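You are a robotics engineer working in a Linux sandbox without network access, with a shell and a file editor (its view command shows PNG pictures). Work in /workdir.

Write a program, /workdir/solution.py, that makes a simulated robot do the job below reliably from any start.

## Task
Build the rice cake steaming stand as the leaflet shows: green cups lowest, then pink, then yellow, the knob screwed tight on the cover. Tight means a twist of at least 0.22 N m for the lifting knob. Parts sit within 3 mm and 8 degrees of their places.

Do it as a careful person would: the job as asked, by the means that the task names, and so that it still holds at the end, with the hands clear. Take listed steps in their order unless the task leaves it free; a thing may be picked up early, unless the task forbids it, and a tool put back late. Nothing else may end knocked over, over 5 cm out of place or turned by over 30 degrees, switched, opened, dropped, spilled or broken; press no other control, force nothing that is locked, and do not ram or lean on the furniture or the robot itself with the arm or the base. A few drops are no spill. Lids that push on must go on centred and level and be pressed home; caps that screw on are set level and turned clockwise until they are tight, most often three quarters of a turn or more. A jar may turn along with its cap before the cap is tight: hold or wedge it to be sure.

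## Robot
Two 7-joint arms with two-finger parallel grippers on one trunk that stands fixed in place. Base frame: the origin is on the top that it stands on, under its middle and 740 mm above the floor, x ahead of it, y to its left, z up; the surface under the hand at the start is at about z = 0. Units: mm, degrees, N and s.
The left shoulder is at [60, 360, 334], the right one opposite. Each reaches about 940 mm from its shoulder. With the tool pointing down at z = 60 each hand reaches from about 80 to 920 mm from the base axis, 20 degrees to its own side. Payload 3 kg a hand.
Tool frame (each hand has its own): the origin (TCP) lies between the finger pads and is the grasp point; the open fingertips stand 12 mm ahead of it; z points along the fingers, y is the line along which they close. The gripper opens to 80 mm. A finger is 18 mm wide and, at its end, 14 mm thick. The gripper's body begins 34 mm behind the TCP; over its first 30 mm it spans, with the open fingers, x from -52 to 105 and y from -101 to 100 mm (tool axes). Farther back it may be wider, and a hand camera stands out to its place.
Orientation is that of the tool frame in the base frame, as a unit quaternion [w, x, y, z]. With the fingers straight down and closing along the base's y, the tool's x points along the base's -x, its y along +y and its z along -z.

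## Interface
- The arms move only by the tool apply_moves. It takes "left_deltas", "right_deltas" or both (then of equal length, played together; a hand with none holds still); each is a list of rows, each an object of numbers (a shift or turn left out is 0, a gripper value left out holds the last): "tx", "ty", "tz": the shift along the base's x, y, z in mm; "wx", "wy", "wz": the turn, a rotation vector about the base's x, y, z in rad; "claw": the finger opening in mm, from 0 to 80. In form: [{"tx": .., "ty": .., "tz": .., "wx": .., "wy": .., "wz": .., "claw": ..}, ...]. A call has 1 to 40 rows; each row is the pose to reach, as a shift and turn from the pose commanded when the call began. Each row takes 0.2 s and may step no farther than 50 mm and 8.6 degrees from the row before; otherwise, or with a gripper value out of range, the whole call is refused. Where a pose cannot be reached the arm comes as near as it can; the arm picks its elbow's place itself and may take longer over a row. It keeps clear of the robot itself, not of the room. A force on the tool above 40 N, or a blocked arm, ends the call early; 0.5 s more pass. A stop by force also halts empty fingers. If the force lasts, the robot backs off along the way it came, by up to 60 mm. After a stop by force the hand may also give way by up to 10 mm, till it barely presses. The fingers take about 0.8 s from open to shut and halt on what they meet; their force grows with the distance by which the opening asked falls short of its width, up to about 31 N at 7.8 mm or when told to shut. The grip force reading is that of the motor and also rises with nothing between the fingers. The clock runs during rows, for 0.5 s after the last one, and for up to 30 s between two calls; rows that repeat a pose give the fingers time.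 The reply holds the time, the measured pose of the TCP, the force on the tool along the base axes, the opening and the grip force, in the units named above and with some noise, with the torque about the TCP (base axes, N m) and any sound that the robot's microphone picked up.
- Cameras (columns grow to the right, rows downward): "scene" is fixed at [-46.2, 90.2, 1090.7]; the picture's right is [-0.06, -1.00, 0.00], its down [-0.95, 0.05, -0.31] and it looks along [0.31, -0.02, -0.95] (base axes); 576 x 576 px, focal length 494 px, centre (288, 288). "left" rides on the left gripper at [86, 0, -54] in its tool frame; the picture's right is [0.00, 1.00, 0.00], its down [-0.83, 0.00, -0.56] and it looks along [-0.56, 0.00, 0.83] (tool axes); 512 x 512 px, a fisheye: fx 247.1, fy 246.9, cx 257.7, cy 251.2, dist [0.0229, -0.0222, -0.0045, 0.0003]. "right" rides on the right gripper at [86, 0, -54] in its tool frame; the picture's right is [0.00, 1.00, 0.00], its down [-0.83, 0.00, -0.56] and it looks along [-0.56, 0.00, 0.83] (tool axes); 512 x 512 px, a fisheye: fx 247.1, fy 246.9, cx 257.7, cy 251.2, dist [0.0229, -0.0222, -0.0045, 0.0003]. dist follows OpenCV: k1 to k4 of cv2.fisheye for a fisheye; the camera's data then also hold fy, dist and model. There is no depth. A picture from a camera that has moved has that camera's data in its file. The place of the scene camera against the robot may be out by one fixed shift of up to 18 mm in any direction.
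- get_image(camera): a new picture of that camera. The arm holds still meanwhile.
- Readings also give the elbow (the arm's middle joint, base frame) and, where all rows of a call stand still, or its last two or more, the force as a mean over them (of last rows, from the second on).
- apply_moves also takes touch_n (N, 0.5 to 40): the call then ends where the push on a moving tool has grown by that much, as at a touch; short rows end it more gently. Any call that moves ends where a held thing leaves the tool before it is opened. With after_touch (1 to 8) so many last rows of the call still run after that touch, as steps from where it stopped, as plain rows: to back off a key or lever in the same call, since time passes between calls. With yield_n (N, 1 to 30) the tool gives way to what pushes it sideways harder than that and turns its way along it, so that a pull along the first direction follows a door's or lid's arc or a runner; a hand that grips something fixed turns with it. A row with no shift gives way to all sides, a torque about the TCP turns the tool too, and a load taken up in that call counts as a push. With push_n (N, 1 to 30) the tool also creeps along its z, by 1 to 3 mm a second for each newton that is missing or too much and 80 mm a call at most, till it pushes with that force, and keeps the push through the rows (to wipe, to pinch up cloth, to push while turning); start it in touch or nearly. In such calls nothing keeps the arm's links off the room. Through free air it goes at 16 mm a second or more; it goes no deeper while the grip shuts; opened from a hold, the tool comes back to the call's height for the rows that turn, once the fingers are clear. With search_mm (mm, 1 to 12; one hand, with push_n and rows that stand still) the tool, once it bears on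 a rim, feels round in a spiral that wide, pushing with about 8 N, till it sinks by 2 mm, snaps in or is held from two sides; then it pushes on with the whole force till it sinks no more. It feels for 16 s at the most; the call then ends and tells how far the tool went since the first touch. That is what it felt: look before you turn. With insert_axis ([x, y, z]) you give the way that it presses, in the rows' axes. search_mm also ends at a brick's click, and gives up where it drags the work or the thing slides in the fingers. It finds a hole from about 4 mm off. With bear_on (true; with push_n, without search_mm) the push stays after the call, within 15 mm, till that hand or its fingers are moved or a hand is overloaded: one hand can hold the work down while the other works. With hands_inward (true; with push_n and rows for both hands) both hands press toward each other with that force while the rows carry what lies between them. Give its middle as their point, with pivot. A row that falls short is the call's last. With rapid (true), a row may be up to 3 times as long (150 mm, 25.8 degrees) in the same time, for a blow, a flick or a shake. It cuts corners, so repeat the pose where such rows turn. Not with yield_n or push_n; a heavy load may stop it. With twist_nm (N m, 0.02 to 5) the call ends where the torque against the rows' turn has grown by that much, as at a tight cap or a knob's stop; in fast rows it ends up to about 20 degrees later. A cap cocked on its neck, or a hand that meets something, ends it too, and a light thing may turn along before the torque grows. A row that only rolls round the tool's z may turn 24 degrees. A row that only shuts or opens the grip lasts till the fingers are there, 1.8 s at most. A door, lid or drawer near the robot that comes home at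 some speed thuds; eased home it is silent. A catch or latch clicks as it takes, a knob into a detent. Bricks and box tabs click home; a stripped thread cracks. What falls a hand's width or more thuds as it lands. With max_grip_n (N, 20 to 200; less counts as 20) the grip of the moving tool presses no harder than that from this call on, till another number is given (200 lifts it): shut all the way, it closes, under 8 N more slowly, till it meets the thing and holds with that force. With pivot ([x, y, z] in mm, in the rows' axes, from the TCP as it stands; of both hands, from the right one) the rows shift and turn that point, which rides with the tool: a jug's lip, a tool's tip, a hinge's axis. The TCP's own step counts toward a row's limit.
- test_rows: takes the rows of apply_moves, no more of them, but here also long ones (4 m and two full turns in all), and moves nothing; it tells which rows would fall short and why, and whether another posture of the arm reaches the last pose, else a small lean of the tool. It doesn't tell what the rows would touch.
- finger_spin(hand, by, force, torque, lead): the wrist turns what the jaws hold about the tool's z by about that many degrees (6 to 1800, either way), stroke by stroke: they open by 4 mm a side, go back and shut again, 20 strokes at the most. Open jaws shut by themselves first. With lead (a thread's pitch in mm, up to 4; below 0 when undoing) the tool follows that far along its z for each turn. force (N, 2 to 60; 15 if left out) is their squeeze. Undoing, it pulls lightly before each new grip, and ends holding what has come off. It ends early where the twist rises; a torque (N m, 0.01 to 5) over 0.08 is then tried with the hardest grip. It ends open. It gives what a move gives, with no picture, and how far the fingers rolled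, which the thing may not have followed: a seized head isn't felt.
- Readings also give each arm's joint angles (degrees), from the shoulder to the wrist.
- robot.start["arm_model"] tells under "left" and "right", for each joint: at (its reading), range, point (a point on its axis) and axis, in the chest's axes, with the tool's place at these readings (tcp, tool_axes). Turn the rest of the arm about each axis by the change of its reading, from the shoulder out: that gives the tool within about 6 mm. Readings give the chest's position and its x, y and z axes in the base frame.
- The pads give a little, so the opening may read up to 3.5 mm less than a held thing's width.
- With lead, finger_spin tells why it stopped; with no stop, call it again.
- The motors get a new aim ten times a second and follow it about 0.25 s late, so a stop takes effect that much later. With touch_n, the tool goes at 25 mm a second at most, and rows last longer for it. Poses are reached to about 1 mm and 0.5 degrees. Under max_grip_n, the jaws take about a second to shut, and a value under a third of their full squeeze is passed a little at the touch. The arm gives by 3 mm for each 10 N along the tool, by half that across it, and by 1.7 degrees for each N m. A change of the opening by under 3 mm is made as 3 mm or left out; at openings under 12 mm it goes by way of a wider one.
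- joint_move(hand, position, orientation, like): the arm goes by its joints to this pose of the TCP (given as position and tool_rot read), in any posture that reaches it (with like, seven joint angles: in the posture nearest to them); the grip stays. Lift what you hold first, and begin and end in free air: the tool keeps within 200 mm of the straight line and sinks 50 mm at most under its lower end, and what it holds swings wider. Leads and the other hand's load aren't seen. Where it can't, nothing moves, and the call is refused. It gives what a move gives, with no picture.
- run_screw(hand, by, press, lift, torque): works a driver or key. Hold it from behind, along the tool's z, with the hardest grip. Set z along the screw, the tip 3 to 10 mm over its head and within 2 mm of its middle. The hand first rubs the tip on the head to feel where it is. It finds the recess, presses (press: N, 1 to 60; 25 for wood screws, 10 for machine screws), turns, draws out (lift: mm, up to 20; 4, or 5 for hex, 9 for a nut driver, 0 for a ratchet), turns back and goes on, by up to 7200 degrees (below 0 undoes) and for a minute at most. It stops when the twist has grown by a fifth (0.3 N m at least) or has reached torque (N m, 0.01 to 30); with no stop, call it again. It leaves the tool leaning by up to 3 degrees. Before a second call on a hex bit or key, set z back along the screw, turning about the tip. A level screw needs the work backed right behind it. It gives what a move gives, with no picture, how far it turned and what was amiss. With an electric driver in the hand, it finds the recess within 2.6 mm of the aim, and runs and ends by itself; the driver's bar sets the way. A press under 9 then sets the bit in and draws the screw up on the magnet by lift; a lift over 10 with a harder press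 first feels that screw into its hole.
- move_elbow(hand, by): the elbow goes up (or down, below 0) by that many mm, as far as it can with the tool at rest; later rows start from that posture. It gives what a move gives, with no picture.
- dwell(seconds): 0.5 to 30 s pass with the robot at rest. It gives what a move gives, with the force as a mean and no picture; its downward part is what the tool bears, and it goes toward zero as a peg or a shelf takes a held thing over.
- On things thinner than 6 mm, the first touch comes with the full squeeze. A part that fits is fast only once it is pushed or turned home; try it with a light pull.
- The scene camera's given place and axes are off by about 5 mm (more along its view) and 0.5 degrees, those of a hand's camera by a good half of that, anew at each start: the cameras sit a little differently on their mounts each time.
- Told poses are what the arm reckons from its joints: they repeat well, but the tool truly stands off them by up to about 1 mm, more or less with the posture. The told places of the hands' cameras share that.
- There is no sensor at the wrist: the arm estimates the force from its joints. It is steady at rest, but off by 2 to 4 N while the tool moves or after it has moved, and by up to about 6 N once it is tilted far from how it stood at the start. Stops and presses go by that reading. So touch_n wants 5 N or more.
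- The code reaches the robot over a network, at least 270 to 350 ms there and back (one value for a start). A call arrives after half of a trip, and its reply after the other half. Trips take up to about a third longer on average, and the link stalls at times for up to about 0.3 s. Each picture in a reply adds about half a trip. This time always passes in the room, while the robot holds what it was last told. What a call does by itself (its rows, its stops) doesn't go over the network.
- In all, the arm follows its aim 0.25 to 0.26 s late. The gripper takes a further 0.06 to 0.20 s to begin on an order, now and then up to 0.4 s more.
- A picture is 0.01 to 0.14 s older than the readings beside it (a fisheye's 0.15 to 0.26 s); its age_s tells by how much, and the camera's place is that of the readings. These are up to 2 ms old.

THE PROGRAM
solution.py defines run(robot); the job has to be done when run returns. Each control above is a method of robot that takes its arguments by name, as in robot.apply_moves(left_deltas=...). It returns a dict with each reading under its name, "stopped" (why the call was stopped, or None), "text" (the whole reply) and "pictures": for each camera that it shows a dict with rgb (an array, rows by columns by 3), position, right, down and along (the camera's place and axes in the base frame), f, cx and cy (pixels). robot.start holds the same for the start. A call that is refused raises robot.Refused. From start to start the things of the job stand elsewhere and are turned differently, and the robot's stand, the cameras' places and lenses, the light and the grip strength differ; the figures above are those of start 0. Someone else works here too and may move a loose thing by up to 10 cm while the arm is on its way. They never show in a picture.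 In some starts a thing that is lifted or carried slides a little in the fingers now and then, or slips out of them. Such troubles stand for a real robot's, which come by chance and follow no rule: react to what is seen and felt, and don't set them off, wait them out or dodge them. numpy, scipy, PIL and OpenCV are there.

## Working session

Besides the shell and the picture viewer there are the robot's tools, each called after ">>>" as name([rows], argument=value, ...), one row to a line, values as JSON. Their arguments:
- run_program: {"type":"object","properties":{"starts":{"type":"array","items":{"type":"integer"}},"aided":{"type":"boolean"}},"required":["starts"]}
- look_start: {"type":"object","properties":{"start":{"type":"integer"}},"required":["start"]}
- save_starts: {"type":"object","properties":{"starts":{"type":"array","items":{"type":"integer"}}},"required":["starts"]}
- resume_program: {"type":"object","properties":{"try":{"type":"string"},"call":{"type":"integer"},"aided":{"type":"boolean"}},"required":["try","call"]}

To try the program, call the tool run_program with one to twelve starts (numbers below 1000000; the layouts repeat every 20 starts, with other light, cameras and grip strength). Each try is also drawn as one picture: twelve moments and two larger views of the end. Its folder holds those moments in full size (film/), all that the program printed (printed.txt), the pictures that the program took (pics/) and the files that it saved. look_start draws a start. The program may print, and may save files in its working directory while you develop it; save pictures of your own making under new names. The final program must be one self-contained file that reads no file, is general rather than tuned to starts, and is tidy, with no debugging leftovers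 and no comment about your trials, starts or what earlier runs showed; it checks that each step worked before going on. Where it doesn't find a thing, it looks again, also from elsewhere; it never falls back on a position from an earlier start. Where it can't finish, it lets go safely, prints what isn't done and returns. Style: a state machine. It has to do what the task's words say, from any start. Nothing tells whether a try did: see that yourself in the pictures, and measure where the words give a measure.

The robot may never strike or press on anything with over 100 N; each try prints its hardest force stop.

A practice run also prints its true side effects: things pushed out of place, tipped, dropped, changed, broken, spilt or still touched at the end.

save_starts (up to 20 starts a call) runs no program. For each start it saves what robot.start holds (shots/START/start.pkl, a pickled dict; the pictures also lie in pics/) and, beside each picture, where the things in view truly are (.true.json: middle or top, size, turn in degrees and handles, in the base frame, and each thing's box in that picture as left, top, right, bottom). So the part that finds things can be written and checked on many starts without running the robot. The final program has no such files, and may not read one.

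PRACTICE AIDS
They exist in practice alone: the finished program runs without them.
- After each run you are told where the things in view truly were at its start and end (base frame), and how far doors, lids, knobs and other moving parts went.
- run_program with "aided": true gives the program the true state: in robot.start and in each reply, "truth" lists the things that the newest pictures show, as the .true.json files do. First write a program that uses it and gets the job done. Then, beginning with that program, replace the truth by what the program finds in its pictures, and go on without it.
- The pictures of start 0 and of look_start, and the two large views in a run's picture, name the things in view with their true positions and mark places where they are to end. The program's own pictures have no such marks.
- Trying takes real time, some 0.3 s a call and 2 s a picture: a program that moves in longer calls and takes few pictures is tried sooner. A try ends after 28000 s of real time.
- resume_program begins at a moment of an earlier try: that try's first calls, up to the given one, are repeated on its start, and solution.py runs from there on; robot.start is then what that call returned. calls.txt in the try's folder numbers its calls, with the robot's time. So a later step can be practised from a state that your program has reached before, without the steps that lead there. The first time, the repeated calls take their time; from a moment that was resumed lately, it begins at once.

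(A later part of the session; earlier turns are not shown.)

```bash
cd /workdir/dev; cat src/20_arm.py src/30_room.py src/55_grasps.py
```

```text
# ---------------------------------------------------------------- the arms

SIDE = {'left': 1, 'right': -1}
SHOULDER = {hand: np.array([60.0, 360.0 * side, 334.0]) for hand, side in SIDE.items()}
MIRROR = {'left': np.array([-1, 1, -1, 1, -1, 1, -1.0]), 'right': np.ones(7)}
LIMITS = np.array([[-164, 164], [-99, 99], [-164, 164], [6, 174], [-164, 164], [-33, 179],
                   [-209, 119.0]])
CAMERA_AT = np.array([86, 0, -54.0])            # in the tool's axes
CAMERA_LOOKS = unit(np.array([-0.56, 0, 0.83]))
BODY = np.array([                               # boxes in the tool's axes: two opposite corners
    [[-19, -102, -62], [19, 102, -34]], [[-31, -103, -126], [31, 103, -62]],
    [[-57, -22, -86], [-25, 22, -43]], [[76, -14, -78], [107, 14, -46]],
    [[25, -10, -102], [85, 10, -64]]], float)
FINGER = np.array([[[-9, 0, -4], [9, 16, 12]], [[-10, 0, -16], [10, 21, -4]],
                   [[-10.5, 0, -34], [10.5, 26.5, -16]]], float)
BALLS = [np.array(balls, float) for balls in (   # that fill the right arm, link by link: x, y, z, radius
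    [[0, 72, 0, 58], [0, -72, 0, 58]],
    [[-82, 0, -200, 64], [-82, 0, -110, 64], [-50, 0, -40, 62], [0, 55, 0, 60], [0, -55, 0, 60]],
    [[0, 0, -295, 64], [0, 0, -220, 62], [0, 45, -170, 50], [0, 80, -110, 42], [0, 82, -55, 45],
     [0, 80, 0, 52], [0, 0, 0, 60]],
    [[0, 0, -245, 55], [0, 0, -207, 58], [0, 0, -150, 52]])]
CORNERS = np.array(list(itertools.product((0, 1), repeat=3)))


def tool_axes(heading, lean=0.0):
    """Fingers down, then leant forward along the heading, which lowers the camera."""
    return about_z(heading) @ about_y(-lean) @ np.diag([-1.0, 1, -1])


def finger_boxes(gap):
    one = FINGER + [0, gap / 2, 0]
    return np.concatenate([one, np.sort(one * [1, -1, 1], axis=1)])


def corners(boxes):
    return boxes[:, CORNERS, [0, 1, 2]]


def chain(hand, joints):
    """Positions and axes of the shoulder, elbow, wrist and tool, for rows of joint angles."""
    q = np.moveaxis(np.asarray(joints, float) * MIRROR[hand], -1, 0)
    turret = about_z(q[0])
    upper = turret @ about_y(q[1]) @ about_z(q[2])
    elbow = SHOULDER[hand] + upper @ [82.5, 0, 316]
    wrist = elbow + upper @ about_y(q[3]) @ [-82.5, 0, 384]
    lower = upper @ about_y(q[3]) @ about_z(q[4])
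    flange = lower @ about_y(q[5])
    return (SHOULDER[hand], turret), (elbow, upper), (wrist, lower), (wrist + flange @ [-88, 0, 207], flange @ about_z(q[6]))


def forward(hand, joints):
    return chain(hand, joints)[-1]


def inverse(hand, pose):
    """All postures that reach a pose, over a grid of angles of the last joint."""
    q7 = np.arange(LIMITS[6, 0] + 1, LIMITS[6, 1], 1.0) * MIRROR[hand][6]
    R6 = pose.R @ about_z(-q7)
    reach = np.einsum('nji,nj->ni', R6, SHOULDER[hand] - pose.p + R6 @ [-88, 0, 207])
    upper, lower = np.hypot(82.5, 316), np.hypot(82.5, 384)
    with np.errstate(invalid='ignore'):
        q4 = np.degrees(np.arccos((norm(reach) ** 2 - upper ** 2 - lower ** 2) / (2 * upper * lower))
                        + np.arctan2(82.5, 316) + np.arctan2(82.5, 384))
        back = about_y(-q4) @ [-82.5, 0, -316] + [82.5, 0, -384]
        spread = np.arccos(back[:, 2] / np.hypot(reach[:, 0], reach[:, 2]))
    found = []
    for wrist_way, shoulder_way in itertools.product((1, -1), repeat=2):
        q6 = np.degrees(np.arctan2(-reach[:, 0], reach[:, 2]) + wrist_way * spread)
        q5 = bearing(back.T) - bearing(np.einsum('nij,nj->in', about_y(q6), reach))
        R3 = R6 @ about_y(-q6) @ about_z(-q5) @ about_y(-q4)
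        q1 = bearing(shoulder_way * R3[:, :, 2].T)
        q2 = shoulder_way * np.degrees(np.arccos(np.clip(R3[:, 2, 2], -1, 1)))
        q3 = bearing(shoulder_way * (R3[:, 2] * [-1, 1, 1]).T)
        found.append(np.c_[wrap(np.c_[q1, q2, q3, q4, q5, q6]), q7] * MIRROR[hand])
    found = np.concatenate(found)
    return found[slack(found) > 0]


def slack(joints):
    """How far the nearest joint is from its limit."""
    return np.minimum(joints - LIMITS[:, 0], LIMITS[:, 1] - joints).min(-1)


# ---------------------------------------------------------------- the room

SELF_ROOM = 33                  # that the robot keeps between its own links
COLUMN = (100, 170, 260, 320), (84, 92, 92, 110)        # under a shoulder: heights and radii


class Room:
    """The furniture, placed by the wooden board, and the distance that an arm keeps from it."""

    def __init__(self, board, camera, doubt=0.0):
        self.board, self.camera, self.doubt = np.asarray(board, float), camera, doubt
        x, y = self.board
        slope = np.linspace([x + 172, 0, 0], [x + 322, 0, 262], 22)
        self.leaflet = (slope[:, None] + np.linspace([0, y - 492, 0], [0, y - 64, 0], 30)).reshape(-1, 3)
        self.posts = [(x + 245, y + side * (760 - doubt), 90, 520) for side in (1, -1)]     # x, y, radius, top
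        self.posts += [(0, 0, 55, 2000), (55, 0, 40, 120)]
        if abs(camera[1]) > 500:        # beside the robot, the scene camera has a stand of its own
            self.posts.append((*camera[:2], 60, 2000))
        self.leeway = 0         # by which the columns are taken to be slimmer; the robot minds them itself
        self.walls = x + 360, y - 865 + doubt, y + 865 - doubt

    def floor(self, points, margin=0.0):
        on_board = (np.abs(points[..., :2] - self.board) < BOARD_HALF + margin).all(-1)
        return BOARD_TOP * on_board

    def free_of_walls(self, points):
        """The distance of points from the walls and from the things that stand like posts."""
        x, y, z = np.moveaxis(points, -1, 0)
        gaps = [np.maximum(self.walls[0] - x, z - 300), y - self.walls[1], self.walls[2] - y]
        gaps += [np.maximum(np.hypot(x - px, y - py) - radius, z - top) for px, py, radius, top in self.posts]
        return np.min(gaps, axis=0)


def box_distance(points, boxes):
    points = np.ascontiguousarray(points.T)
    beyond = np.maximum(boxes[:, 0, :, None] - points, points - boxes[:, 1, :, None])
    return (np.sqrt((np.maximum(beyond, 0) ** 2).sum(1)) + np.minimum(beyond.max(1), 0)).min(initial=1e3)


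def cylinder_distance(points, radius, low, high):
    aside, beyond = norm(points[:, :2]) - radius, np.maximum(low - points[:, 2], points[:, 2] - high)
    return (np.hypot(np.maximum(aside, 0), np.maximum(beyond, 0))
            + np.minimum(np.maximum(aside, beyond), 0)).min(initial=1e3)


def links(hand, joints):
    """Balls that fill an arm from its shoulder to its gripper: centres and radii."""
    centres = [p[..., None, :] + np.einsum('...ij,nj->...ni', R, balls[:, :3] * [1, -SIDE[hand], 1])
               for (p, R), balls in zip(chain(hand, joints), BALLS)]
    return np.concatenate(centres, -2), np.concatenate(BALLS)[:, 3]


class Obstacles:
    """All that one arm and its load have to keep clear of."""

    def __init__(self, room, parts, other_hand, other_joints, gap, load=None):
        self.room, self.load = room, load
        self.boxes = np.concatenate([BODY, finger_boxes(gap)])
        self.points = np.concatenate([room.leaflet] + [x.pose.place(x.skin(7)) for x in parts])
        self.tall = self.points[self.points[:, 2] > 60][::4]
        self.hull = corners(self.boxes).reshape(-1, 3)
        self.load_hull = load.pose.place(load.skin(15)) if load else np.zeros((0, 3))
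        columns = [(s[0], s[1], z) for s in SHOULDER.values() for z in np.arange(0, 340, 20)]
        self.columns = np.array(columns), np.interp(np.array(columns)[:, 2], *COLUMN) - room.leeway
        centres, radii = links(other_hand, other_joints)
        gripper = np.array([[0, -65, -60], [0, 65, -60], [0, 0, -30], [60, 0, -70]])
        gripper = Pose(*forward(other_hand, other_joints)).place(gripper)
        self.other = np.r_[centres, gripper], np.r_[radii, [62.0] * 4] + SELF_ROOM

    def for_tool(self, tool, load_too=True):
        """The clearance of the gripper and of what it holds from things, the bench aside."""
        near = tool.local(self.points[norm(self.points - tool.p) < 240])
        gap = min(box_distance(near, self.boxes), cylinder_distance(near, 52, -260, -100))
        hull = self.hull
        if self.load and load_too:
            local = self.load.pose.local(near)
            gap = min(gap, *(cylinder_distance(local, *solid) for solid in SOLIDS[self.load.kind]))
            hull = np.r_[hull, self.load_hull]
        hull = tool.place(hull)
        for centres, radii in (self.columns, self.other):
            gap = min(gap, (cdist(hull, centres) - radii).min())
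        return min(gap, self.room.free_of_walls(hull).min())

    def over_bench(self, tool):
        """The gripper's height over the table or the board."""
        hull = tool.place(self.hull)
        return (hull[:, 2] - self.room.floor(hull, 6)).min()

    def lowest(self, tool):
        return tool.place(np.r_[self.hull, self.load_hull])[:, 2].min()

    def for_arm(self, hand, joints):
        """The clearance of the arm's links, for rows of joint angles."""
        centres, radii = links(hand, joints)
        centres, radii = centres[..., 2:, :], radii[2:]
        gaps = np.minimum(self.room.free_of_walls(centres), centres[..., 2] - 30)
        gaps = np.minimum(gaps, norm(centres[..., None, :] - self.tall).min(-1)) - 14
        gaps = np.minimum(gaps, (norm(centres[..., None, :] - self.other[0]) - self.other[1]).min(-1))
        own = (norm(centres[..., -5:, None, :] - self.columns[0]) - self.columns[1]).min(-1) - SELF_ROOM
        return np.minimum((gaps - radii).min(-1), (own - radii[-5:]).min(-1))


# ---------------------------------------------------------------- holds and places

HOLD_HEIGHT = {'cup': 27.5, 'tier': 40.0, 'cover': 18.0, 'knob': 21.0}     # of the TCP on a part
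HOLD_WIDTH = {'cup': 43.0, 'tier': 21.6, 'cover': 21.6, 'knob': 32.2}
OPENING = {'cup': 56.0, 'tier': 44.0, 'cover': 44.0, 'knob': 48.0}
LEANS = {                       # sets of leans of the tool with their costs; it leans away from the rod
    'cup': [{22: 0, 26: 25, 30: 50}, {12: 30}, {5: 45}], 'knob': [{0: 0}],
    **dict.fromkeys(PLATES, [{0: 0}, {-10: 50}, {10: 50}])}
SLANT = {'tier': 14, 'cover': 14, 'knob': 6}     # how far askew in the fingers they may go on
RESTING_TILTS = {0: 14, 54: 14, 90: 22, 180: 30}     # each with the error from which a part settles there
CUP_DROP = 10.0                 # a cup is let go with its toe just in the seat, and centres itself
PALM = 32.0                     # how far behind the TCP the rod's tip may come


def over(tool, part):
    """The pose straight above a tool's, in which the part that it holds clears the others."""
    return tool + max(45, HEADROOM + 6 - part.underside()) * UP


def working_hold(kind, heading, lean, rise=0):
    return Pose((HOLD_HEIGHT[kind] + rise) * UP, tool_axes(heading, lean))


def working_holds(part, leans, rises=(0,)):
    """Holds in which a part can go onto the stand, at some leans of the tool with their costs.
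    The thread takes the knob only if it is quite straight, as it is when taken standing."""
    if part.kind == 'knob' and part.pose.tilt > 15:
        return
    if part.kind == 'cup' and part.underside() < 7:
        rises = (0, 3)
    for lean, rise, heading in itertools.product(leans, rises, range(0, 360, 10)):
        hold = working_hold(part.kind, heading, lean, rise)
        tool = part.pose @ hold
        if tool.axis[2] < -0.55 and abs(tool.R[2, 1]) < 0.25:
            yield Reach([over(tool, part), tool], leans[lean] + 10 * rise + 150 * abs(tool.R[2, 1]), hold)


def settling(load):
    """The leans of the tool at which a load can be set down, each with the tilt at which it will
    come to rest and a cost."""
    leans = np.arange(-50, 33, 2.0)
    tilts = np.degrees(np.arccos(np.clip((tool_axes(0, leans) @ load.pose.axis)[:, 2], -1, 1)))
    for goal, leeway in RESTING_TILTS.items():
        miss = np.abs(tilts - goal)
        if miss.min() < leeway and (goal == 0 or load.kind not in PLATES):
            yield leans[miss.argmin()], goal, 2 * goal + 4 * miss.min() + 0.5 * abs(leans[miss.argmin()])


def shifting_holds(part):
    """Any holds with the fingers closing about level, to put a part down better."""
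    askew = 15 < part.pose.tilt < 165
    headings = bearing(part.pose.axis) + np.array([0, 180]) if askew else range(0, 360, 20)
    leans = range(-20, 21, 10) if part.kind in PLATES else range(-50, 33, 4 if askew else 8)
    height = HOLD_HEIGHT[part.kind] if part.kind in PLATES else np.mean(SOLIDS[part.kind][1][1:])
    for heading, lean, rise in itertools.product(headings, leans, (0,) if part.kind in PLATES else (3, 9)):
        hold = part.pose.inverse() @ Pose(part.pose.place(height * UP) + rise * UP, tool_axes(heading, lean))
        costs = [cost + 400 * (tilt > max(0, part.pose.tilt - 20))
                 for _, tilt, cost in settling(replace(part, pose=hold.inverse()))]
        for roll in (0, -9, 9, -18, 18)[:5 if askew else 1] if costs else ():
            aim = level(0, 0, 0, roll) @ hold
            tool = part.pose @ aim
            yield Reach([over(tool, part), tool], min(costs) + 0.5 * abs(lean) + 6 * rise + 8 * abs(roll), aim)


def free_places(load, room, parts):
    """Places on the bench where a load can be put down and is easy to take up again."""
    spots = np.mgrid[270:490:35, -630:631:35].reshape(2, -1).T + [0, room.board[1]]
    floors, margin = room.floor(spots), WIDTH[load.kind] + 25
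    gaps = np.min([norm(spots - x.middle[:2]) - WIDTH[x.kind] for x in parts], axis=0) - WIDTH[load.kind]
    free = (room.floor(spots, margin) == room.floor(spots, -margin)) & (gaps > 20)
    costs = np.maximum(0, 90 - gaps) + 0.2 * np.abs(spots[:, 0] - 420) + 2 * (BOARD_TOP - floors)
    costs += sum(np.maximum(0, np.abs(norm(spots - shoulder[:2]) - 560) - 150) for shoulder in SHOULDER.values())
    few = [index for index in np.argsort(costs) if free[index]][:14]
    for index, (lean, _, cost), heading in itertools.product(few, settling(load), range(0, 360, 30)):
        part = replace(load, pose=Pose(np.zeros(3), tool_axes(heading, lean)) @ load.pose)
        part.pose += np.r_[spots[index] - part.middle[:2], floors[index] - part.underside()]
        tool = part.pose @ load.pose.inverse()
        yield Reach([over(tool, part), tool], cost + costs[index], part.pose)


def next_places(stack, kind):
    """Where the next part of a kind can go on the stand; of the seats, the most cramped comes first."""
    base = stack[0]
    plates = [part for part in stack if part.kind in PLATES]
    if kind == 'cup':
        seats = [level(*plates[-1].pose.place(seat + (PLATE - CUP_FOOT) * UP)) for seat in SEATS]
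        seats.sort(key=lambda seat: min(norm(seat.p - shoulder) for shoulder in SHOULDER.values()))
        return [seat for seat in seats if all(norm(part.pose.p - seat.p) > 15 for part in stack)]
    height = COLLAR + sum(HEIGHT[plate.kind] for plate in plates) + (kind == 'knob') * THREAD / 2
    return [level(*base.pose.place(height * UP), base.pose.yaw)]


def placings(load, stack):
    """Reaches that take a load to its place on the stand."""
    base, back = stack[0], load.pose.inverse()
    tip = base.pose.p[2] + HEIGHT['base']
    fingers = back.place(corners(FINGER))[..., 2].min()
    if fingers < CUP_FOOT - 5 if load.kind == 'cup' else load.pose.tilt < 180 - SLANT[load.kind]:
        return
    for rank, place in enumerate(next_places(stack, load.kind)):
        ahead = bearing(-(place @ back).R[:, 0])
        if load.kind == 'cup':
            inward = bearing(base.pose.p - place.p)
            turns = {inward + off - ahead: 1.5 * min(abs(off), 80) + 1000 * rank for off in range(-176, 180, 8)}
        else:
            turns = dict.fromkeys(range(0, 360, 90 if load.kind in PLATES else 30), 0)
        for angle, cost in turns.items():
            aim = place @ level(0, 0, 0, angle)
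            tool = aim @ back
            if load.kind == 'cup':
                path = [tool + 45 * UP, tool + CUP_DROP * UP]
            else:
                above = tool + (tip + 16 - aim.p[2]) * UP
                camera_over_rod = above + -91 * unit(tool.R[:, 0] * [1, 1, 0])
                path = [camera_over_rod, above, tool + max(0, tip - PALM - tool.p[2]) * UP]
            yield Reach(path, cost, aim)
```

```bash
cd /workdir/dev; cat src/50_hand.py
```

```text
# ---------------------------------------------------------------- driving a hand

class Setback(Exception):
    """A step did not go as planned."""


class Refusal(Setback):
    """The robot would not make a move."""


class Hand:
    """One arm with its gripper and camera."""

    def __init__(self, robot, name, readings):
        self.robot, self.name, self.readings = robot, name, readings
        self.camera = Camera()
        self.load = None        # the part that it holds, with its pose in the tool's axes
        self.home = None        # the posture in which it waits
        self.trail = [self.joints]      # the postures that it last went through
        self.shunned = []       # postures that the arm would not work in

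    def reading(self, name):
        return np.array(self.readings[f'{self.name}_{name}'], float)

    @property
    def tool(self):
        return Pose(self.reading('position'), Rotation.from_quat(np.roll(self.reading('tool_rot'), -1)).as_matrix())

    @property
    def joints(self):
        return self.reading('joint angles')

    @property
    def gap(self):
        return float(self.reading('finger_gap'))

    @property
    def twist(self):
        """The torque against a clockwise turn."""
        return -self.reading('wrist_torque') @ self.tool.axis

    @property
    def wound(self):
        """How far the last joint is turned clockwise from the middle of its range."""
        return (self.joints[6] - LIMITS[6].mean()) * MIRROR[self.name][6]

    @property
    def carried(self):
        """What it holds, as it is in the room."""
        return replace(self.load, pose=self.tool @ self.load.pose)

    def call(self, control, **arguments):
        try:
            reply = getattr(self.robot, control)(**arguments)
        except self.robot.Refused as refusal:
            raise Refusal(f'{control} was refused: {refusal}') from refusal
        self.readings.update(reply)
        if 'left the tool' in (reply['stopped'] or ''):
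            raise Setback(f'something slipped out of the {self.name} hand')
        return reply

    def play(self, rows, **options):
        return self.call('apply_moves', **{f'{self.name}_deltas': rows}, **options)['stopped']

    def grip(self, opening, **options):
        self.play([{'claw': float(opening)}], **options)

    def follow(self, poses, **options):
        """Moves the tool through a row of poses; tells whether a touch stopped it."""
        tool = self.tool
        rows = [np.r_[pose.p - tool.p, np.radians(turn_of(pose.R @ tool.R.T))].tolist() for pose in poses]
        return bool(self.play([dict(zip(('tx', 'ty', 'tz', 'wx', 'wy', 'wz'), row)) for row in rows], **options))

    def slide(self, target, step=35.0, **options):
        """Moves the tool along a straight line; tells whether a touch stopped it."""
        tool = self.tool
        shift, spin = target.p - tool.p, turn_of(target.R @ tool.R.T)
        count = int(np.clip(np.ceil(max(norm(shift) / step, norm(spin) / 7)), 1, 40))
        return self.follow([Pose(tool.p + share * shift, turn(share * spin) @ tool.R)
                            for share in np.arange(1, count + 1) / count], **options)

    def roll(self, angle, step, axis=None, **options):
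        """Turns the tool clockwise about its own axis, or about another; tells whether it was stopped."""
        spin = np.radians(angle) * (self.tool.axis if axis is None else axis)
        count = int(abs(angle) / step - 1e-6) + 1
        return bool(self.play([dict(zip(('wx', 'wy', 'wz'), (spin * share).tolist()))
                               for share in np.arange(1, count + 1) / count], **options))

    def arrived(self, target):
        if norm(self.tool.p - target.p) > 4 or norm(turn_of(target.R @ self.tool.R.T)) > 3:
            self.shunned.append(self.trail[-1])
            raise Setback(f'the {self.name} hand fell short')

    def go(self, target, step=35.0):
        """A straight move that has to arrive; after pressing, the arm takes two goes at it."""
        for _ in range(2):
            if self.slide(target, step):
                raise Setback(f'the {self.name} hand met something on its way')
            if norm(self.tool.p - target.p) < 2.5:
                break
        self.arrived(target)

    def travel(self, route):
        """Goes through a row of postures, in steps that leave the arm no choice of way."""
        self.trail = [self.joints, *route]
        for start, goal in zip(self.trail, route):
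            count = int(np.ceil(np.abs(goal - start).max() / (45 if self.load else 70)))
            for joints in np.linspace(start, goal, count + 1)[1:]:
                self.assume(joints)

    def assume(self, joints):
        """Goes to a posture near by: by the joints or, where that is refused, by the tool's way there."""
        goal = Pose(*forward(self.name, joints))
        try:
            stopped = self.call('joint_move', hand=self.name, position=goal.p.tolist(), like=joints.tolist(),
                                orientation=np.roll(Rotation.from_matrix(goal.R).as_quat(), 1).tolist())['stopped']
        except Refusal:
            stopped = self.follow(map(Pose, *forward(self.name, np.linspace(self.joints, joints, 29)[1:])))
        if stopped:
            raise Setback(f'the {self.name} arm was stopped on its way')
        self.arrived(goal)

    def look(self):
        picture = self.robot.get_image(camera=self.name)['pictures'][self.name]
        return View(picture, self.camera, self.tool, self.gap)


# ---------------------------------------------------------------- planning

HEADROOM = 68                   # loads are carried this high, above all that lies about


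@dataclass(eq=False)
class Reach:
    """A way to a piece of work: the arm goes to the first pose by its joints, and on from there
    in straight lines."""
    path: list
    cost: float = 0.0
    aim: object = None          # what it is for: a hold on a part, or a place for one
    joints: np.ndarray = None


def discomfort(hand, joints):
    """Near the joints' limits or far from the plain posture, the arm strays from its planned way."""
    _, (elbow, _), (wrist, _), (tcp, _) = chain(hand.name, joints)
    room, twists = slack(joints), np.abs(joints[:, [2, 4]])
    cost = 3 * np.maximum(0, 22 - room) + 20 * np.maximum(0, 12 - room) + 0.25 * np.maximum(0, 640 - elbow[:, 2])
    cost += (0.4 * np.maximum(0, twists - 35) + 3 * np.maximum(0, twists - 75)).sum(1)
    for posture in hand.shunned:
        *_, (bad_wrist, _), (bad_tcp, _) = chain(hand.name, posture)
        cost += 250 * ((norm(wrist - bad_wrist) < 60) & (norm(tcp - bad_tcp) < 90))
    return cost


def best_posture(hand, obstacles, path):
    """The posture to begin a path in, and its cost."""
    chain = [inverse(hand.name, path[0])]
    cost = 0.08 * np.abs(chain[0] - hand.joints).sum(1)
    for pose in path[1:]:
        postures = inverse(hand.name, pose)
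        if not len(postures) or not len(cost):
            return None, np.inf
        apart = (np.abs(chain[-1][:, None] - postures) * [0.4, 1, 0.4, 1, 1, 1, 1]).max(-1)
        chain.append(postures[apart.argmin(1)])
        cost = cost + np.where(apart.min(1) < 45, np.maximum(0, apart.min(1) - 20), np.inf)
    cost = cost + np.max([discomfort(hand, postures) for postures in chain], axis=0)
    few = np.argsort(cost)[:60:4]
    if not len(few):
        return None, np.inf
    gaps = obstacles.for_arm(hand.name, np.array([chain[0][few], chain[-1][few]])).min(0)
    cost = np.where(gaps > 0, cost[few] + 2 * np.maximum(0, 25 - gaps), np.inf)
    return chain[0][few[cost.argmin()]], cost.min()


def clearance(obstacles, path):
    """How near the gripper comes to things on the last leg of a path, or its load before that."""
    work, above = path[-1], path[max(len(path) - 2, 0)]
    gap = min(obstacles.for_tool(work, False), 4 * obstacles.over_bench(work))
    if gap > 0:
        gap = min(gap, obstacles.for_tool(path[0]))
    if gap > 0 and above is not work:
        gap = min(gap, *(obstacles.for_tool(work + (above.p - work.p) * share, False) for share in (0.3, 0.6)))
    return gap


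def best_reach(hand, obstacles, options, least=2.5, ample=14.0):
    """The cheapest of some reaches that is clear of things and within the arm's range."""
    def awkward(option):
        tool = option.path[-1]
        natural = bearing(tool.p - SHOULDER[hand.name])
        return 0.08 * abs(wrap(bearing(-tool.R[:, 0]) - natural))

    best, postures_tried = Reach([], np.inf), 0
    for option in sorted(options, key=lambda option: option.cost + awkward(option)):
        cost = option.cost + awkward(option)
        if cost >= best.cost or (best.path and postures_tried > 30):
            break
        gap = clearance(obstacles, option.path)
        cost += 100 * max(0, 1 - gap / ample) ** 2
        if gap >= least and cost < best.cost:
            joints, strain = best_posture(hand, obstacles, option.path)
            postures_tried += 1
            if cost + strain < best.cost:
                best = replace(option, cost=cost + strain, joints=joints)
    return best if best.path else None


def waiting_posture(hand, obstacles):
    """With the hand far to the side, and the shoulder turned so that it is slim from the front."""
    choices = []
    for way in SIDE[hand.name] * np.arange(70, -21, -15):
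        tool = Pose(SHOULDER[hand.name] + about_z(way) @ [400, 0, 25], tool_axes(way))
        postures = inverse(hand.name, tool)
        joints = postures[(discomfort(hand, postures) + np.abs(postures[:, 0])).argmin()]
        choices.append((min(obstacles.for_tool(tool), obstacles.for_arm(hand.name, joints), 30), joints))
    return max(choices, key=lambda choice: choice[0])[1]


def find_route(hand, obstacles, goal, dice):
    """A row of postures that leads clear of everything from where the arm is to a goal. Trees of
    postures grow from both ends till they meet."""
    start = hand.joints
    ends = [Pose(*forward(hand.name, joints)) for joints in (start, goal)]
    end_gaps = [(tool.p, obstacles.for_tool(tool), obstacles.for_arm(hand.name, joints), obstacles.lowest(tool))
                for tool, joints in zip(ends, (start, goal))]
    widening = np.full(3, 0.12)     # how fast the room must grow with the distance from a cramped end
    steepest = max(-0.8 if hand.load else -0.45, *(tool.axis[2] + 0.1 for tool in ends))

    def advance(a, b):
        """The share of the direct way between two postures that is clear."""
        p, R = forward(hand.name, np.linspace(a, b, 9))
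        length = norm(np.diff(p, axis=0)).sum() + 100 * norm(np.diff(R, axis=0).reshape(8, 9)).sum()
        joints = np.linspace(a, b, 2 + int(length / 18))
        p, R = forward(hand.name, joints)
        wanted = np.array([22.0, 15.0, HEADROOM + obstacles.room.doubt])
        for at, *gaps in end_gaps:
            wanted = np.minimum(wanted, np.array(gaps) - 2 + widening * norm(p - at)[:, None])
        for index, (tool, (gap, arm_gap, low)) in enumerate(zip(map(Pose, p, R), wanted)):
            if index and (tool.axis[2] > steepest or obstacles.lowest(tool) < low or obstacles.for_tool(tool) < gap
                          or obstacles.for_arm(hand.name, joints[index]) < arm_gap):
                return (index - 1) / (len(joints) - 1)
        return 1

    def wander(joints):
        """A posture near by, mostly with the tool higher and more upright."""
        p, R = forward(hand.name, joints)
        size = dice.uniform(0.2, 1)
        p = np.minimum(p + size * dice.normal([0, 0, 80], 70), [1e3, 1e3, 440])
        R = about_z(size * dice.normal(0, 30)) @ turn(dice.uniform(0, size) * turn_of(swing(R[:, 2], -UP))) @ R
        postures = inverse(hand.name, Pose(p, R))
        postures = postures[discomfort(hand, postures) < max(80, *1.1 * discomfort(hand, joints[None]))]
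        costs = norm(postures - joints) + 1.5 * dice.random() ** 2 * np.minimum(discomfort(hand, postures), 300)
        return postures[costs.argmin()] if len(postures) else joints

    def shortened(way):
        route = []
        while len(way) > 1:
            index = next((index for index in range(len(way) - 1, 1, -1) if advance(way[0], way[index]) == 1), 1)
            route, way = route + [way[index]], way[index:]
        return route

    if advance(start, goal) == 1:
        return [goal]
    trees, routes = ([[start]], [[goal]]), []       # each branch is the row of postures from the root
    for attempt in range(1200):
        if attempt % 200 == 100:
            widening *= [0.8, 0.4, 0.8]
            branch = [start]
            for joints in hand.trail[::-1]:         # the way that it came by may lead out again
                if advance(branch[-1], joints) == 1:
                    branch = [*branch, joints]
                    trees[0].append(branch)
        side = attempt % 2
        branch = trees[side][int(len(trees[side]) * dice.random())]
        joints = wander(branch[-1])
        if advance(branch[-1], joints) == 1:
            branch = [*branch, joints]
            other = min(trees[1 - side], key=lambda other: norm(other[-1] - joints) * dice.uniform(1, 1.3))
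            share = advance(joints, other[-1])
            trees[side].append(branch)
            if share == 1:
                routes.append(shortened((branch + other[::-1])[::-1 if side else 1]))
            elif share > 0.25:
                trees[side].append([*branch, joints + 0.8 * share * (other[-1] - joints)])
        if len(routes) > 2 or (routes and attempt > 40):
            return min(routes, key=lambda route: (norm(np.diff([start, *route], axis=0)) + 25).sum())
    hand.shunned.append(goal)
    raise Setback(f'the {hand.name} arm finds no clear way')


def viewpoints(point, distance, headings, leans, cost=lambda heading, lean: 0):
    """Reaches from which the camera has a point in the middle of its picture."""
    for heading, lean in itertools.product(headings, leans):
        R = tool_axes(heading, lean)
        yield Reach([Pose(point - R @ (CAMERA_AT + distance * CAMERA_LOOKS), R)], cost(heading, lean))
```

```bash
cd /workdir/dev; cat src/10_base.py src/45_find.py
```

```text
"""Builds the rice cake steaming stand: three tiers of cups on a square rod, cover and knob.

Lengths are in mm, angles in degrees, forces in N; poses are in the robot's base frame.
"""
import itertools
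from contextlib import suppress
from dataclasses import dataclass, replace
from functools import cached_property, partial

import cv2
import numpy as np
from scipy.spatial.distance import cdist
from scipy.spatial.transform import Rotation

# ---------------------------------------------------------------- the kit and the bench

COLOURS = ('green', 'pink', 'yellow')           # from the lowest tier up
PLATES = ('tier', 'cover')
FLAT = ('base', *PLATES)
LEAFLET = [('base', ''), *(sort for colour in COLOURS for sort in [('tier', '')] + [('cup', colour)] * 4),
           ('cover', ''), ('knob', '')]
SOLIDS = {                                      # cylinders along a part: radius, from, to
    'base': ((60.5, 0, 7), (13.4, 7, 22), (6, 22, 174.5), (3, 174.5, 183.5)),
    'tier': ((73.8, 0, 3), (10.9, 3, 44)),
    'cover': ((73.8, 0, 3), (10.9, 3, 22)),
    'cup': ((15.5, 0, 12), (21.85, 12, 30)),
    'knob': ((8.6, 0, 13.7), (16.5, 13.7, 26)),
}
HEIGHT = {kind: solids[-1][2] for kind, solids in SOLIDS.items()}
WIDTH = {kind: max(solid[0] for solid in solids) for kind, solids in SOLIDS.items()}
COLLAR, PLATE, CUP_FOOT, THREAD = 22, 3, 12, 7
ROD_HALF, ROD_CHAMFER, BORE_HALF, SEAT_RADIUS = 5.0, 3.0, 5.45, 17.2
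SEATS = np.array([[x, y, 0] for x, y in ((1, 1), (-1, 1), (-1, -1), (1, -1))]) * 48 / np.sqrt(2)
BOARD_TOP, BOARD_HALF = 14.0, np.array([161.0, 413.0])
UP = np.array([0.0, 0.0, 1.0])


# ---------------------------------------------------------------- geometry

def norm(v):
    return np.sqrt(np.einsum('...i,...i', v, v))


def unit(v):
    return v / (norm(v)[..., None] + 1e-12)


def turn(vector):
    """The rotation by a rotation vector in degrees."""
    return cv2.Rodrigues(np.radians(np.asarray(vector, float)))[0]


def turn_of(R):
    """The rotation vector of a rotation, in degrees."""
    return Rotation.from_matrix(R).as_rotvec(degrees=True)


def about_z(angle):
    c, s = np.cos(np.radians(angle)), np.sin(np.radians(angle))
    o = np.zeros_like(c)
    return np.stack([c, -s, o, s, c, o, o, o, o + 1], -1).reshape(np.shape(c) + (3, 3))


def about_y(angle):
    c, s = np.cos(np.radians(angle)), np.sin(np.radians(angle))
    o = np.zeros_like(c)
    return np.stack([c, o, s, o, o + 1, o, -s, o, c], -1).reshape(np.shape(c) + (3, 3))


def swing(a, b):
    """The shortest rotation that takes the direction a to b."""
    axis = np.cross(a, b)
    return turn(unit(axis) * np.degrees(np.arctan2(norm(axis), a @ b)))


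def bearing(v):
    return np.degrees(np.arctan2(v[1], v[0]))


def wrap(angle, period=360):
    return (angle + period / 2) % period - period / 2


def spokes(count):
    """Level unit vectors, evenly spread."""
    a = (np.arange(count) + 0.5) * 2 * np.pi / count
    return np.c_[np.cos(a), np.sin(a), 0 * a]


@dataclass(eq=False)
class Pose:
    p: np.ndarray
    R: np.ndarray

    def __matmul__(self, other):
        return Pose(self.p + self.R @ other.p, self.R @ other.R)

    def __add__(self, shift):
        return Pose(self.p + shift, self.R)

    def inverse(self):
        return Pose(-self.p @ self.R, self.R.T)

    def place(self, points):
        return self.p + points @ self.R.T

    def local(self, points):
        return (points - self.p) @ self.R

    @property
    def axis(self):
        return self.R[:, 2]

    @property
    def tilt(self):
        return np.degrees(np.arccos(np.clip(self.R[2, 2], -1, 1)))

    @property
    def yaw(self):
        return bearing((swing(self.axis, UP) @ self.R)[:, 0])


def level(x, y, z, yaw=0.0):
    return Pose(np.array([x, y, z], float), about_z(yaw))


def swivel(pose, centre, angle):
    """A pose turned about the upright through a point."""
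    return level(*centre, angle) @ (pose + -centre)


def name_of(sort):
    return ' '.join(sort[::-1]).strip()


@dataclass(eq=False)
class Part:
    """A piece of the kit; its pose has the origin under its middle and z along its axis."""
    kind: str
    pose: Pose
    colour: str = ''
    checked: bool = False       # whether it is certain which way up it lies
    shifts: int = 0             # how often it has been put aside or set right

    @property
    def sort(self):
        return self.kind, self.colour

    @property
    def name(self):
        return name_of(self.sort)

    @property
    def middle(self):
        return self.pose.p + self.pose.axis * HEIGHT[self.kind] / 2

    def skin(self, spacing):
        """Points on the part's surface, in its own axes."""
        rings = []
        for radius, low, high in SOLIDS[self.kind]:
            radii = np.arange(radius, 0, -1.5 * spacing) if radius > 20 else [radius]
            heights = np.linspace(low, high, 2 + int((high - low) / spacing))
            for r, z in {*((radius, z) for z in heights), *((r, high) for r in radii)}:
                rings.append(r * spokes(max(6, int(6.3 * r / spacing))) + z * UP)
        return np.concatenate(rings)

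    def underside(self):
        """The height of its lowest point."""
        slope = np.sin(np.radians(self.pose.tilt))
        return min(self.pose.p[2] + z * self.pose.axis[2] - radius * slope
                   for radius, *ends in SOLIDS[self.kind] for z in ends)

    def hides(self, points, eye, margin=0.0, own=False):
        """Tells for each point whether the part lies between it and the eye. Points of its own
        are not hidden by the cylinder that they belong to."""
        start = self.pose.local(points)
        way = self.pose.local(eye) - start
        rise = np.where(np.abs(way[:, 2]) < 1e-6, 1e-6, way[:, 2])
        nearest = -(start[:, :2] * way[:, :2]).sum(1) / ((way[:, :2] ** 2).sum(1) + 1e-9)
        hidden = np.zeros(len(points), bool)
        for radius, low, high in SOLIDS[self.kind]:
            a, b = (low - margin - start[:, 2]) / rise, (high + margin - start[:, 2]) / rise
            a, b = np.maximum(np.minimum(a, b), 0), np.minimum(np.maximum(a, b), 1)
            at = start[:, :2] + np.clip(nearest, a, b)[:, None] * way[:, :2]
            within = (norm(start[:, :2]) < radius + 0.1) & (np.abs(2 * start[:, 2] - low - high) < high - low + 0.2)
            hidden |= (a < b) & (norm(at) < radius + margin) & ~(own & within)
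        return hidden


def apart(a, b):
    """The room between two parts, seen from above."""
    return norm((a.middle - b.middle)[:2]) - WIDTH[a.kind] - WIDTH[b.kind]


# ---------------------------------------------------------------- finding things

CELL = 3.0


def bench_grid(y, half_length):
    xs, ys = np.meshgrid(np.arange(110, 725, CELL), np.arange(y - half_length, y + half_length, CELL))
    return np.stack([xs, ys, 0 * xs], -1)


def from_above(views, grid, images, masks):
    """Lays one image for each view on a level grid; the nearest view counts most. Gives values
    from -1 to 1, and 0 where nothing is seen."""
    total, weights = 0.0, 1e-9
    for view, image, mask in zip(views, images, masks):
        pixels = view.project(grid)
        sight = grid - view.pose.p
        weight = read(mask, pixels) * (sight[..., 2] < -0.3 * norm(sight)) * (400 / norm(sight)) ** 6
        total, weights = total + weight * (2 * read(image, pixels) - 1), weights + weight
    return (total / weights).astype(np.float32)


def find_board(views):
    grid = bench_grid(0, 900) + BOARD_TOP * UP
    bare = [v.open * (sum(v.tint(name) for name in ('black', *COLOURS)) < 0.3) for v in views]
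    wood = from_above(views, grid, [v.tint('wood') for v in views], [m.astype(np.uint8) for m in bare])
    size = tuple(int(n) for n in 2 * (BOARD_HALF // CELL) + 1)
    match = cv2.boxFilter(wood, -1, size, borderType=cv2.BORDER_CONSTANT)
    return grid.reshape(-1, 3)[match.argmax(), :2] if match.max() > 0.3 else None


def best_views(views, point, count):
    """The views that show a point best."""
    def remoteness(view):
        off_centre = norm(view.project(point) - view.centre) / 258
        return norm(point - view.pose.p) * (1 + off_centre ** 4)

    showing = [view for view in views if view.shows(point[None])[0]]
    return sorted(showing, key=remoteness)[:count]


def square_marks(half, z):
    return (about_z(90.0 * np.arange(4)) @ np.linspace([half, -0.8 * half, z], [half, 0.8 * half, z], 8).T
            ).transpose(0, 2, 1).reshape(-1, 3)


def match_marks(view, pose, bright, dark, shift):
    """Shifts and turns a pose in its own plane till some points lie on bright spots of the
    picture, and others on dark ones. Gives the pose and the contrast between them."""
    def shade(marks, trials):
        points = pose.place((trials * [1, 1, 0])[:, None] + marks @ about_z(-trials[:, 2]))
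        return np.log(read(view.smooth[..., 1], view.project(points)) + 20).mean(1)

    steps = np.mgrid[-1:1:13j, -1:1:13j, -1:1:13j].reshape(3, -1).T * [shift, shift, 45]
    for trials in (steps, steps / 4, steps / 16):
        contrast = shade(bright, trials) - shade(dark, trials)
        x, y, yaw = trials[contrast.argmax()]
        pose = pose @ level(x, y, 0, yaw)
    return pose, contrast.max()


def bore_yaw(plate, view):
    """How far the plate's square bore is turned from where it was thought to be."""
    top = HEIGHT[plate.kind]
    pose, _ = match_marks(view, plate.pose, square_marks(BORE_HALF + 0.6, top), square_marks(BORE_HALF - 0.6, top), 2)
    return (plate.pose.inverse() @ pose).yaw


def find_tip(base, view):
    """Where the base stands, as told by the dark chamfers round the rod's end and round its stud."""
    end, top = SOLIDS['base'][3][1:]
    bright = np.r_[square_marks(3.2, end), square_marks(5.6, end - 3)[::2], 1.6 * spokes(16) + top * UP]
    dark = np.r_[square_marks(4.35, end - 1.5), square_marks(4.35, end - 1.5)[::2], 2.75 * spokes(16) + (top - 0.5) * UP]
    return match_marks(view, base.pose, bright, dark, 4)


def resting(kind, colour, R, view, point, floor):
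    """A part that rests on the floor, with the given axes, where the view sees the point."""
    part = Part(kind, Pose(np.zeros(3), R), colour)
    rise = floor - part.underside()
    eye = view.pose.p
    spot = part.pose.p if kind in FLAT else part.middle
    seen_at = eye + (point - eye) * (spot[2] + rise + 3 - eye[2]) / (point[2] - eye[2])
    part.pose += np.r_[seen_at[:2] - spot[:2], rise]
    return part


def mark(part, views, others):
    """How surely the views show the part just as it is thought to lie, from 0 to 1."""
    share, count = support(part, views, others)
    if part.kind in FLAT:
        return share * min(1, count / 50)
    return np.sqrt(share * min(1, count / 25)) * resemblance(part, views, others)


def missing(part, view, others):
    """Whether the view shows plainly that the part is not there."""
    return support(part, [view], others)[1] > 50 and resemblance(part, [view], others) < 0.25


def identify(kind, colour, point, views, others, floors):
    """Tries a kind of part in the ways that it can lie at a point; gives the best one and its mark."""
    views = best_views(views, point, 3)
    if not views:
        return None, 0

    def rated(part):
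        astray = min(abs(part.underside() - floor) for floor in floors)
        return part, mark(part, views, others) * np.clip(1.15 - astray / 30, 0.5, 1)

    def tried(axes, tipping, reaches):
        parts = [resting(kind, colour, R, views[0], point, floor) for R in axes for floor in floors]
        for part in parts:
            fit([part], views, others, (12, 12, 3, tipping, tipping, 20), reaches)
        return sorted(map(rated, parts), key=lambda result: -result[1])

    yaws = (0, 22, 45, 67) if kind == 'tier' else (0,)
    results = tried(about_z(np.array(yaws)), 10 if kind in PLATES else 1, (12, 8, 5, 3.5, 2.5, 1.5))
    if kind not in FLAT and results[0][1] < 0.75:
        axes = [about_z(way) @ about_y(tilt) for tilt in (50, 90) for way in range(0, 360, 45)]
        for part, _ in tried(axes + [about_y(180)], 10, (8, 5, 3.5))[:3]:
            fit([part], views, others, (5, 5, 3, 8, 8, 8), (3.5, 2.5, 1.5))
            results.append((part, rated(part)[1] - 0.03))
    return max(results, key=lambda result: result[1])


def examine(part, views, others, floors):
    """Tells from close views which way a part lies. A wrong way may cover the same pixels,
    but its outline does not lie on the edges. Gives the best one and its mark."""
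    def rating(trial):
        return mark(trial, views, others) * sharpness(trial, views, others)

    rough, sureness = identify(*part.sort, part.middle, views, others, floors)
    if not rough or part.kind in FLAT:
        return rough, sureness
    axes = [about_y(0), about_y(180)] + [about_z(way) @ about_y(tilt) for tilt in (56, 94) for way in range(0, 360, 24)]
    trials = [resting(*part.sort, R, views[0], rough.middle, floor) for R in axes for floor in floors]
    for trial in trials:
        fit([trial], views, others, (8, 8, 1, 5, 5, 10), (12, 8, 5, 3.5, 2.5, 1.5))
    trials = [rough, *sorted(trials, key=rating)[-4:]]
    for trial in trials:
        fit([trial], views, others, (3, 3, 2, 4, 4, 4), (2.5, 1.5, 1.5))
    best = max(trials, key=rating)
    return best, rating(best)


def levelled(part, floors):
    """Sets a part that stands nearly upright flat on the floor that is nearest to its foot."""
    floor = min(floors, key=lambda floor: abs(part.pose.p[2] - floor))
    if part.pose.tilt < (4 if part.kind in FLAT else 8) and abs(part.pose.p[2] - floor) < 5:
        part.pose = level(*part.middle[:2], floor, part.pose.yaw)
    return part


def floors_at(point, room, parts, margin):
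    """The heights of what a thing near a point may lie on."""
    plates = [part for part in parts if part.kind in FLAT and part.pose.tilt < 4
              and norm(part.pose.p[:2] - point[:2]) < WIDTH[part.kind] + margin + part.pose.p[2] - BOARD_TOP]
    tops = sorted(part.pose.p[2] + SOLIDS[part.kind][0][2] for part in plates)
    return {*(float(room.floor(point, side * margin)) for side in (-1, 1)), *(top for top in tops[-1:] if top > 20)}


def discover(views, room, known, wanted):
    """Finds parts that the known ones do not account for. Wanted is a list of (kind, colour)."""
    found, wanted = [], list(wanted)
    grid = bench_grid(room.board[1], 660)
    offsets = CELL * np.hypot(*np.mgrid[-32:33, -32:33])
    searches = [('steel', 18, 72, 0.45, [('tier', ''), ('cover', ''), ('base', '')])]
    searches += [(colour, 32, 24, 0.1, [('cup', colour)]) for colour in COLOURS]
    searches += [('black', 24, 15, 0.45, [('knob', '')])]
    for tint, height, radius, least, sorts in searches:
        core, halo = offsets < radius, (offsets > radius + 5) & (offsets < radius + 14)
        kernel = (core / core.sum() - (tint not in COLOURS) * 0.7 * halo / halo.sum()).astype(np.float32)
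        masks = [view.open.copy() for view in views]
        tried = np.min([norm((grid - shoulder)[..., :2]) for shoulder in SHOULDER.values()], axis=0) < 125
        for view, mask in zip(views, masks):
            for strip in np.array_split(room.leaflet.reshape(22, 30, 3), 6, axis=1):
                view.paint(mask, strip.reshape(-1, 3), 0, 8)
        explained = [part for part in known + found if tint not in COLOURS or part.colour == tint]
        for _ in range(12):
            if not any(sort in wanted for sort in sorts):
                break
            for (view, mask), part in itertools.product(zip(views, masks), explained):
                view.cover(mask, part, int(tint == 'black' and part.kind == 'cover'), 3)
            amount = from_above(views, grid + height * UP, [view.tint(tint) for view in views], masks)
            match = np.where(tried, 0, cv2.filter2D(np.where(amount == 0, 0, (amount + 1) / 2), -1, kernel))
            if match.max() < least:
                break
            point = grid.reshape(-1, 3)[match.argmax()] + height * UP
            tried |= norm(grid[..., :2] - point[:2]) < 1.2 * radius
            floors, explained = floors_at(point, room, known, 15), []
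            for sort in sorts:
                part, sureness = identify(*sort, point, views, known + found, floors)
                if sureness > {'steel': 0.7, 'black': 0.28}.get(tint, 0.4):
                    explained = [part]
                    if sort in wanted:
                        wanted.remove(sort)
                        found.append(levelled(part, floors))
                        part.checked = tint == 'steel' or (tint != 'black' and sureness > 0.55 and part.pose.tilt < 5)
                    break
    return found
```

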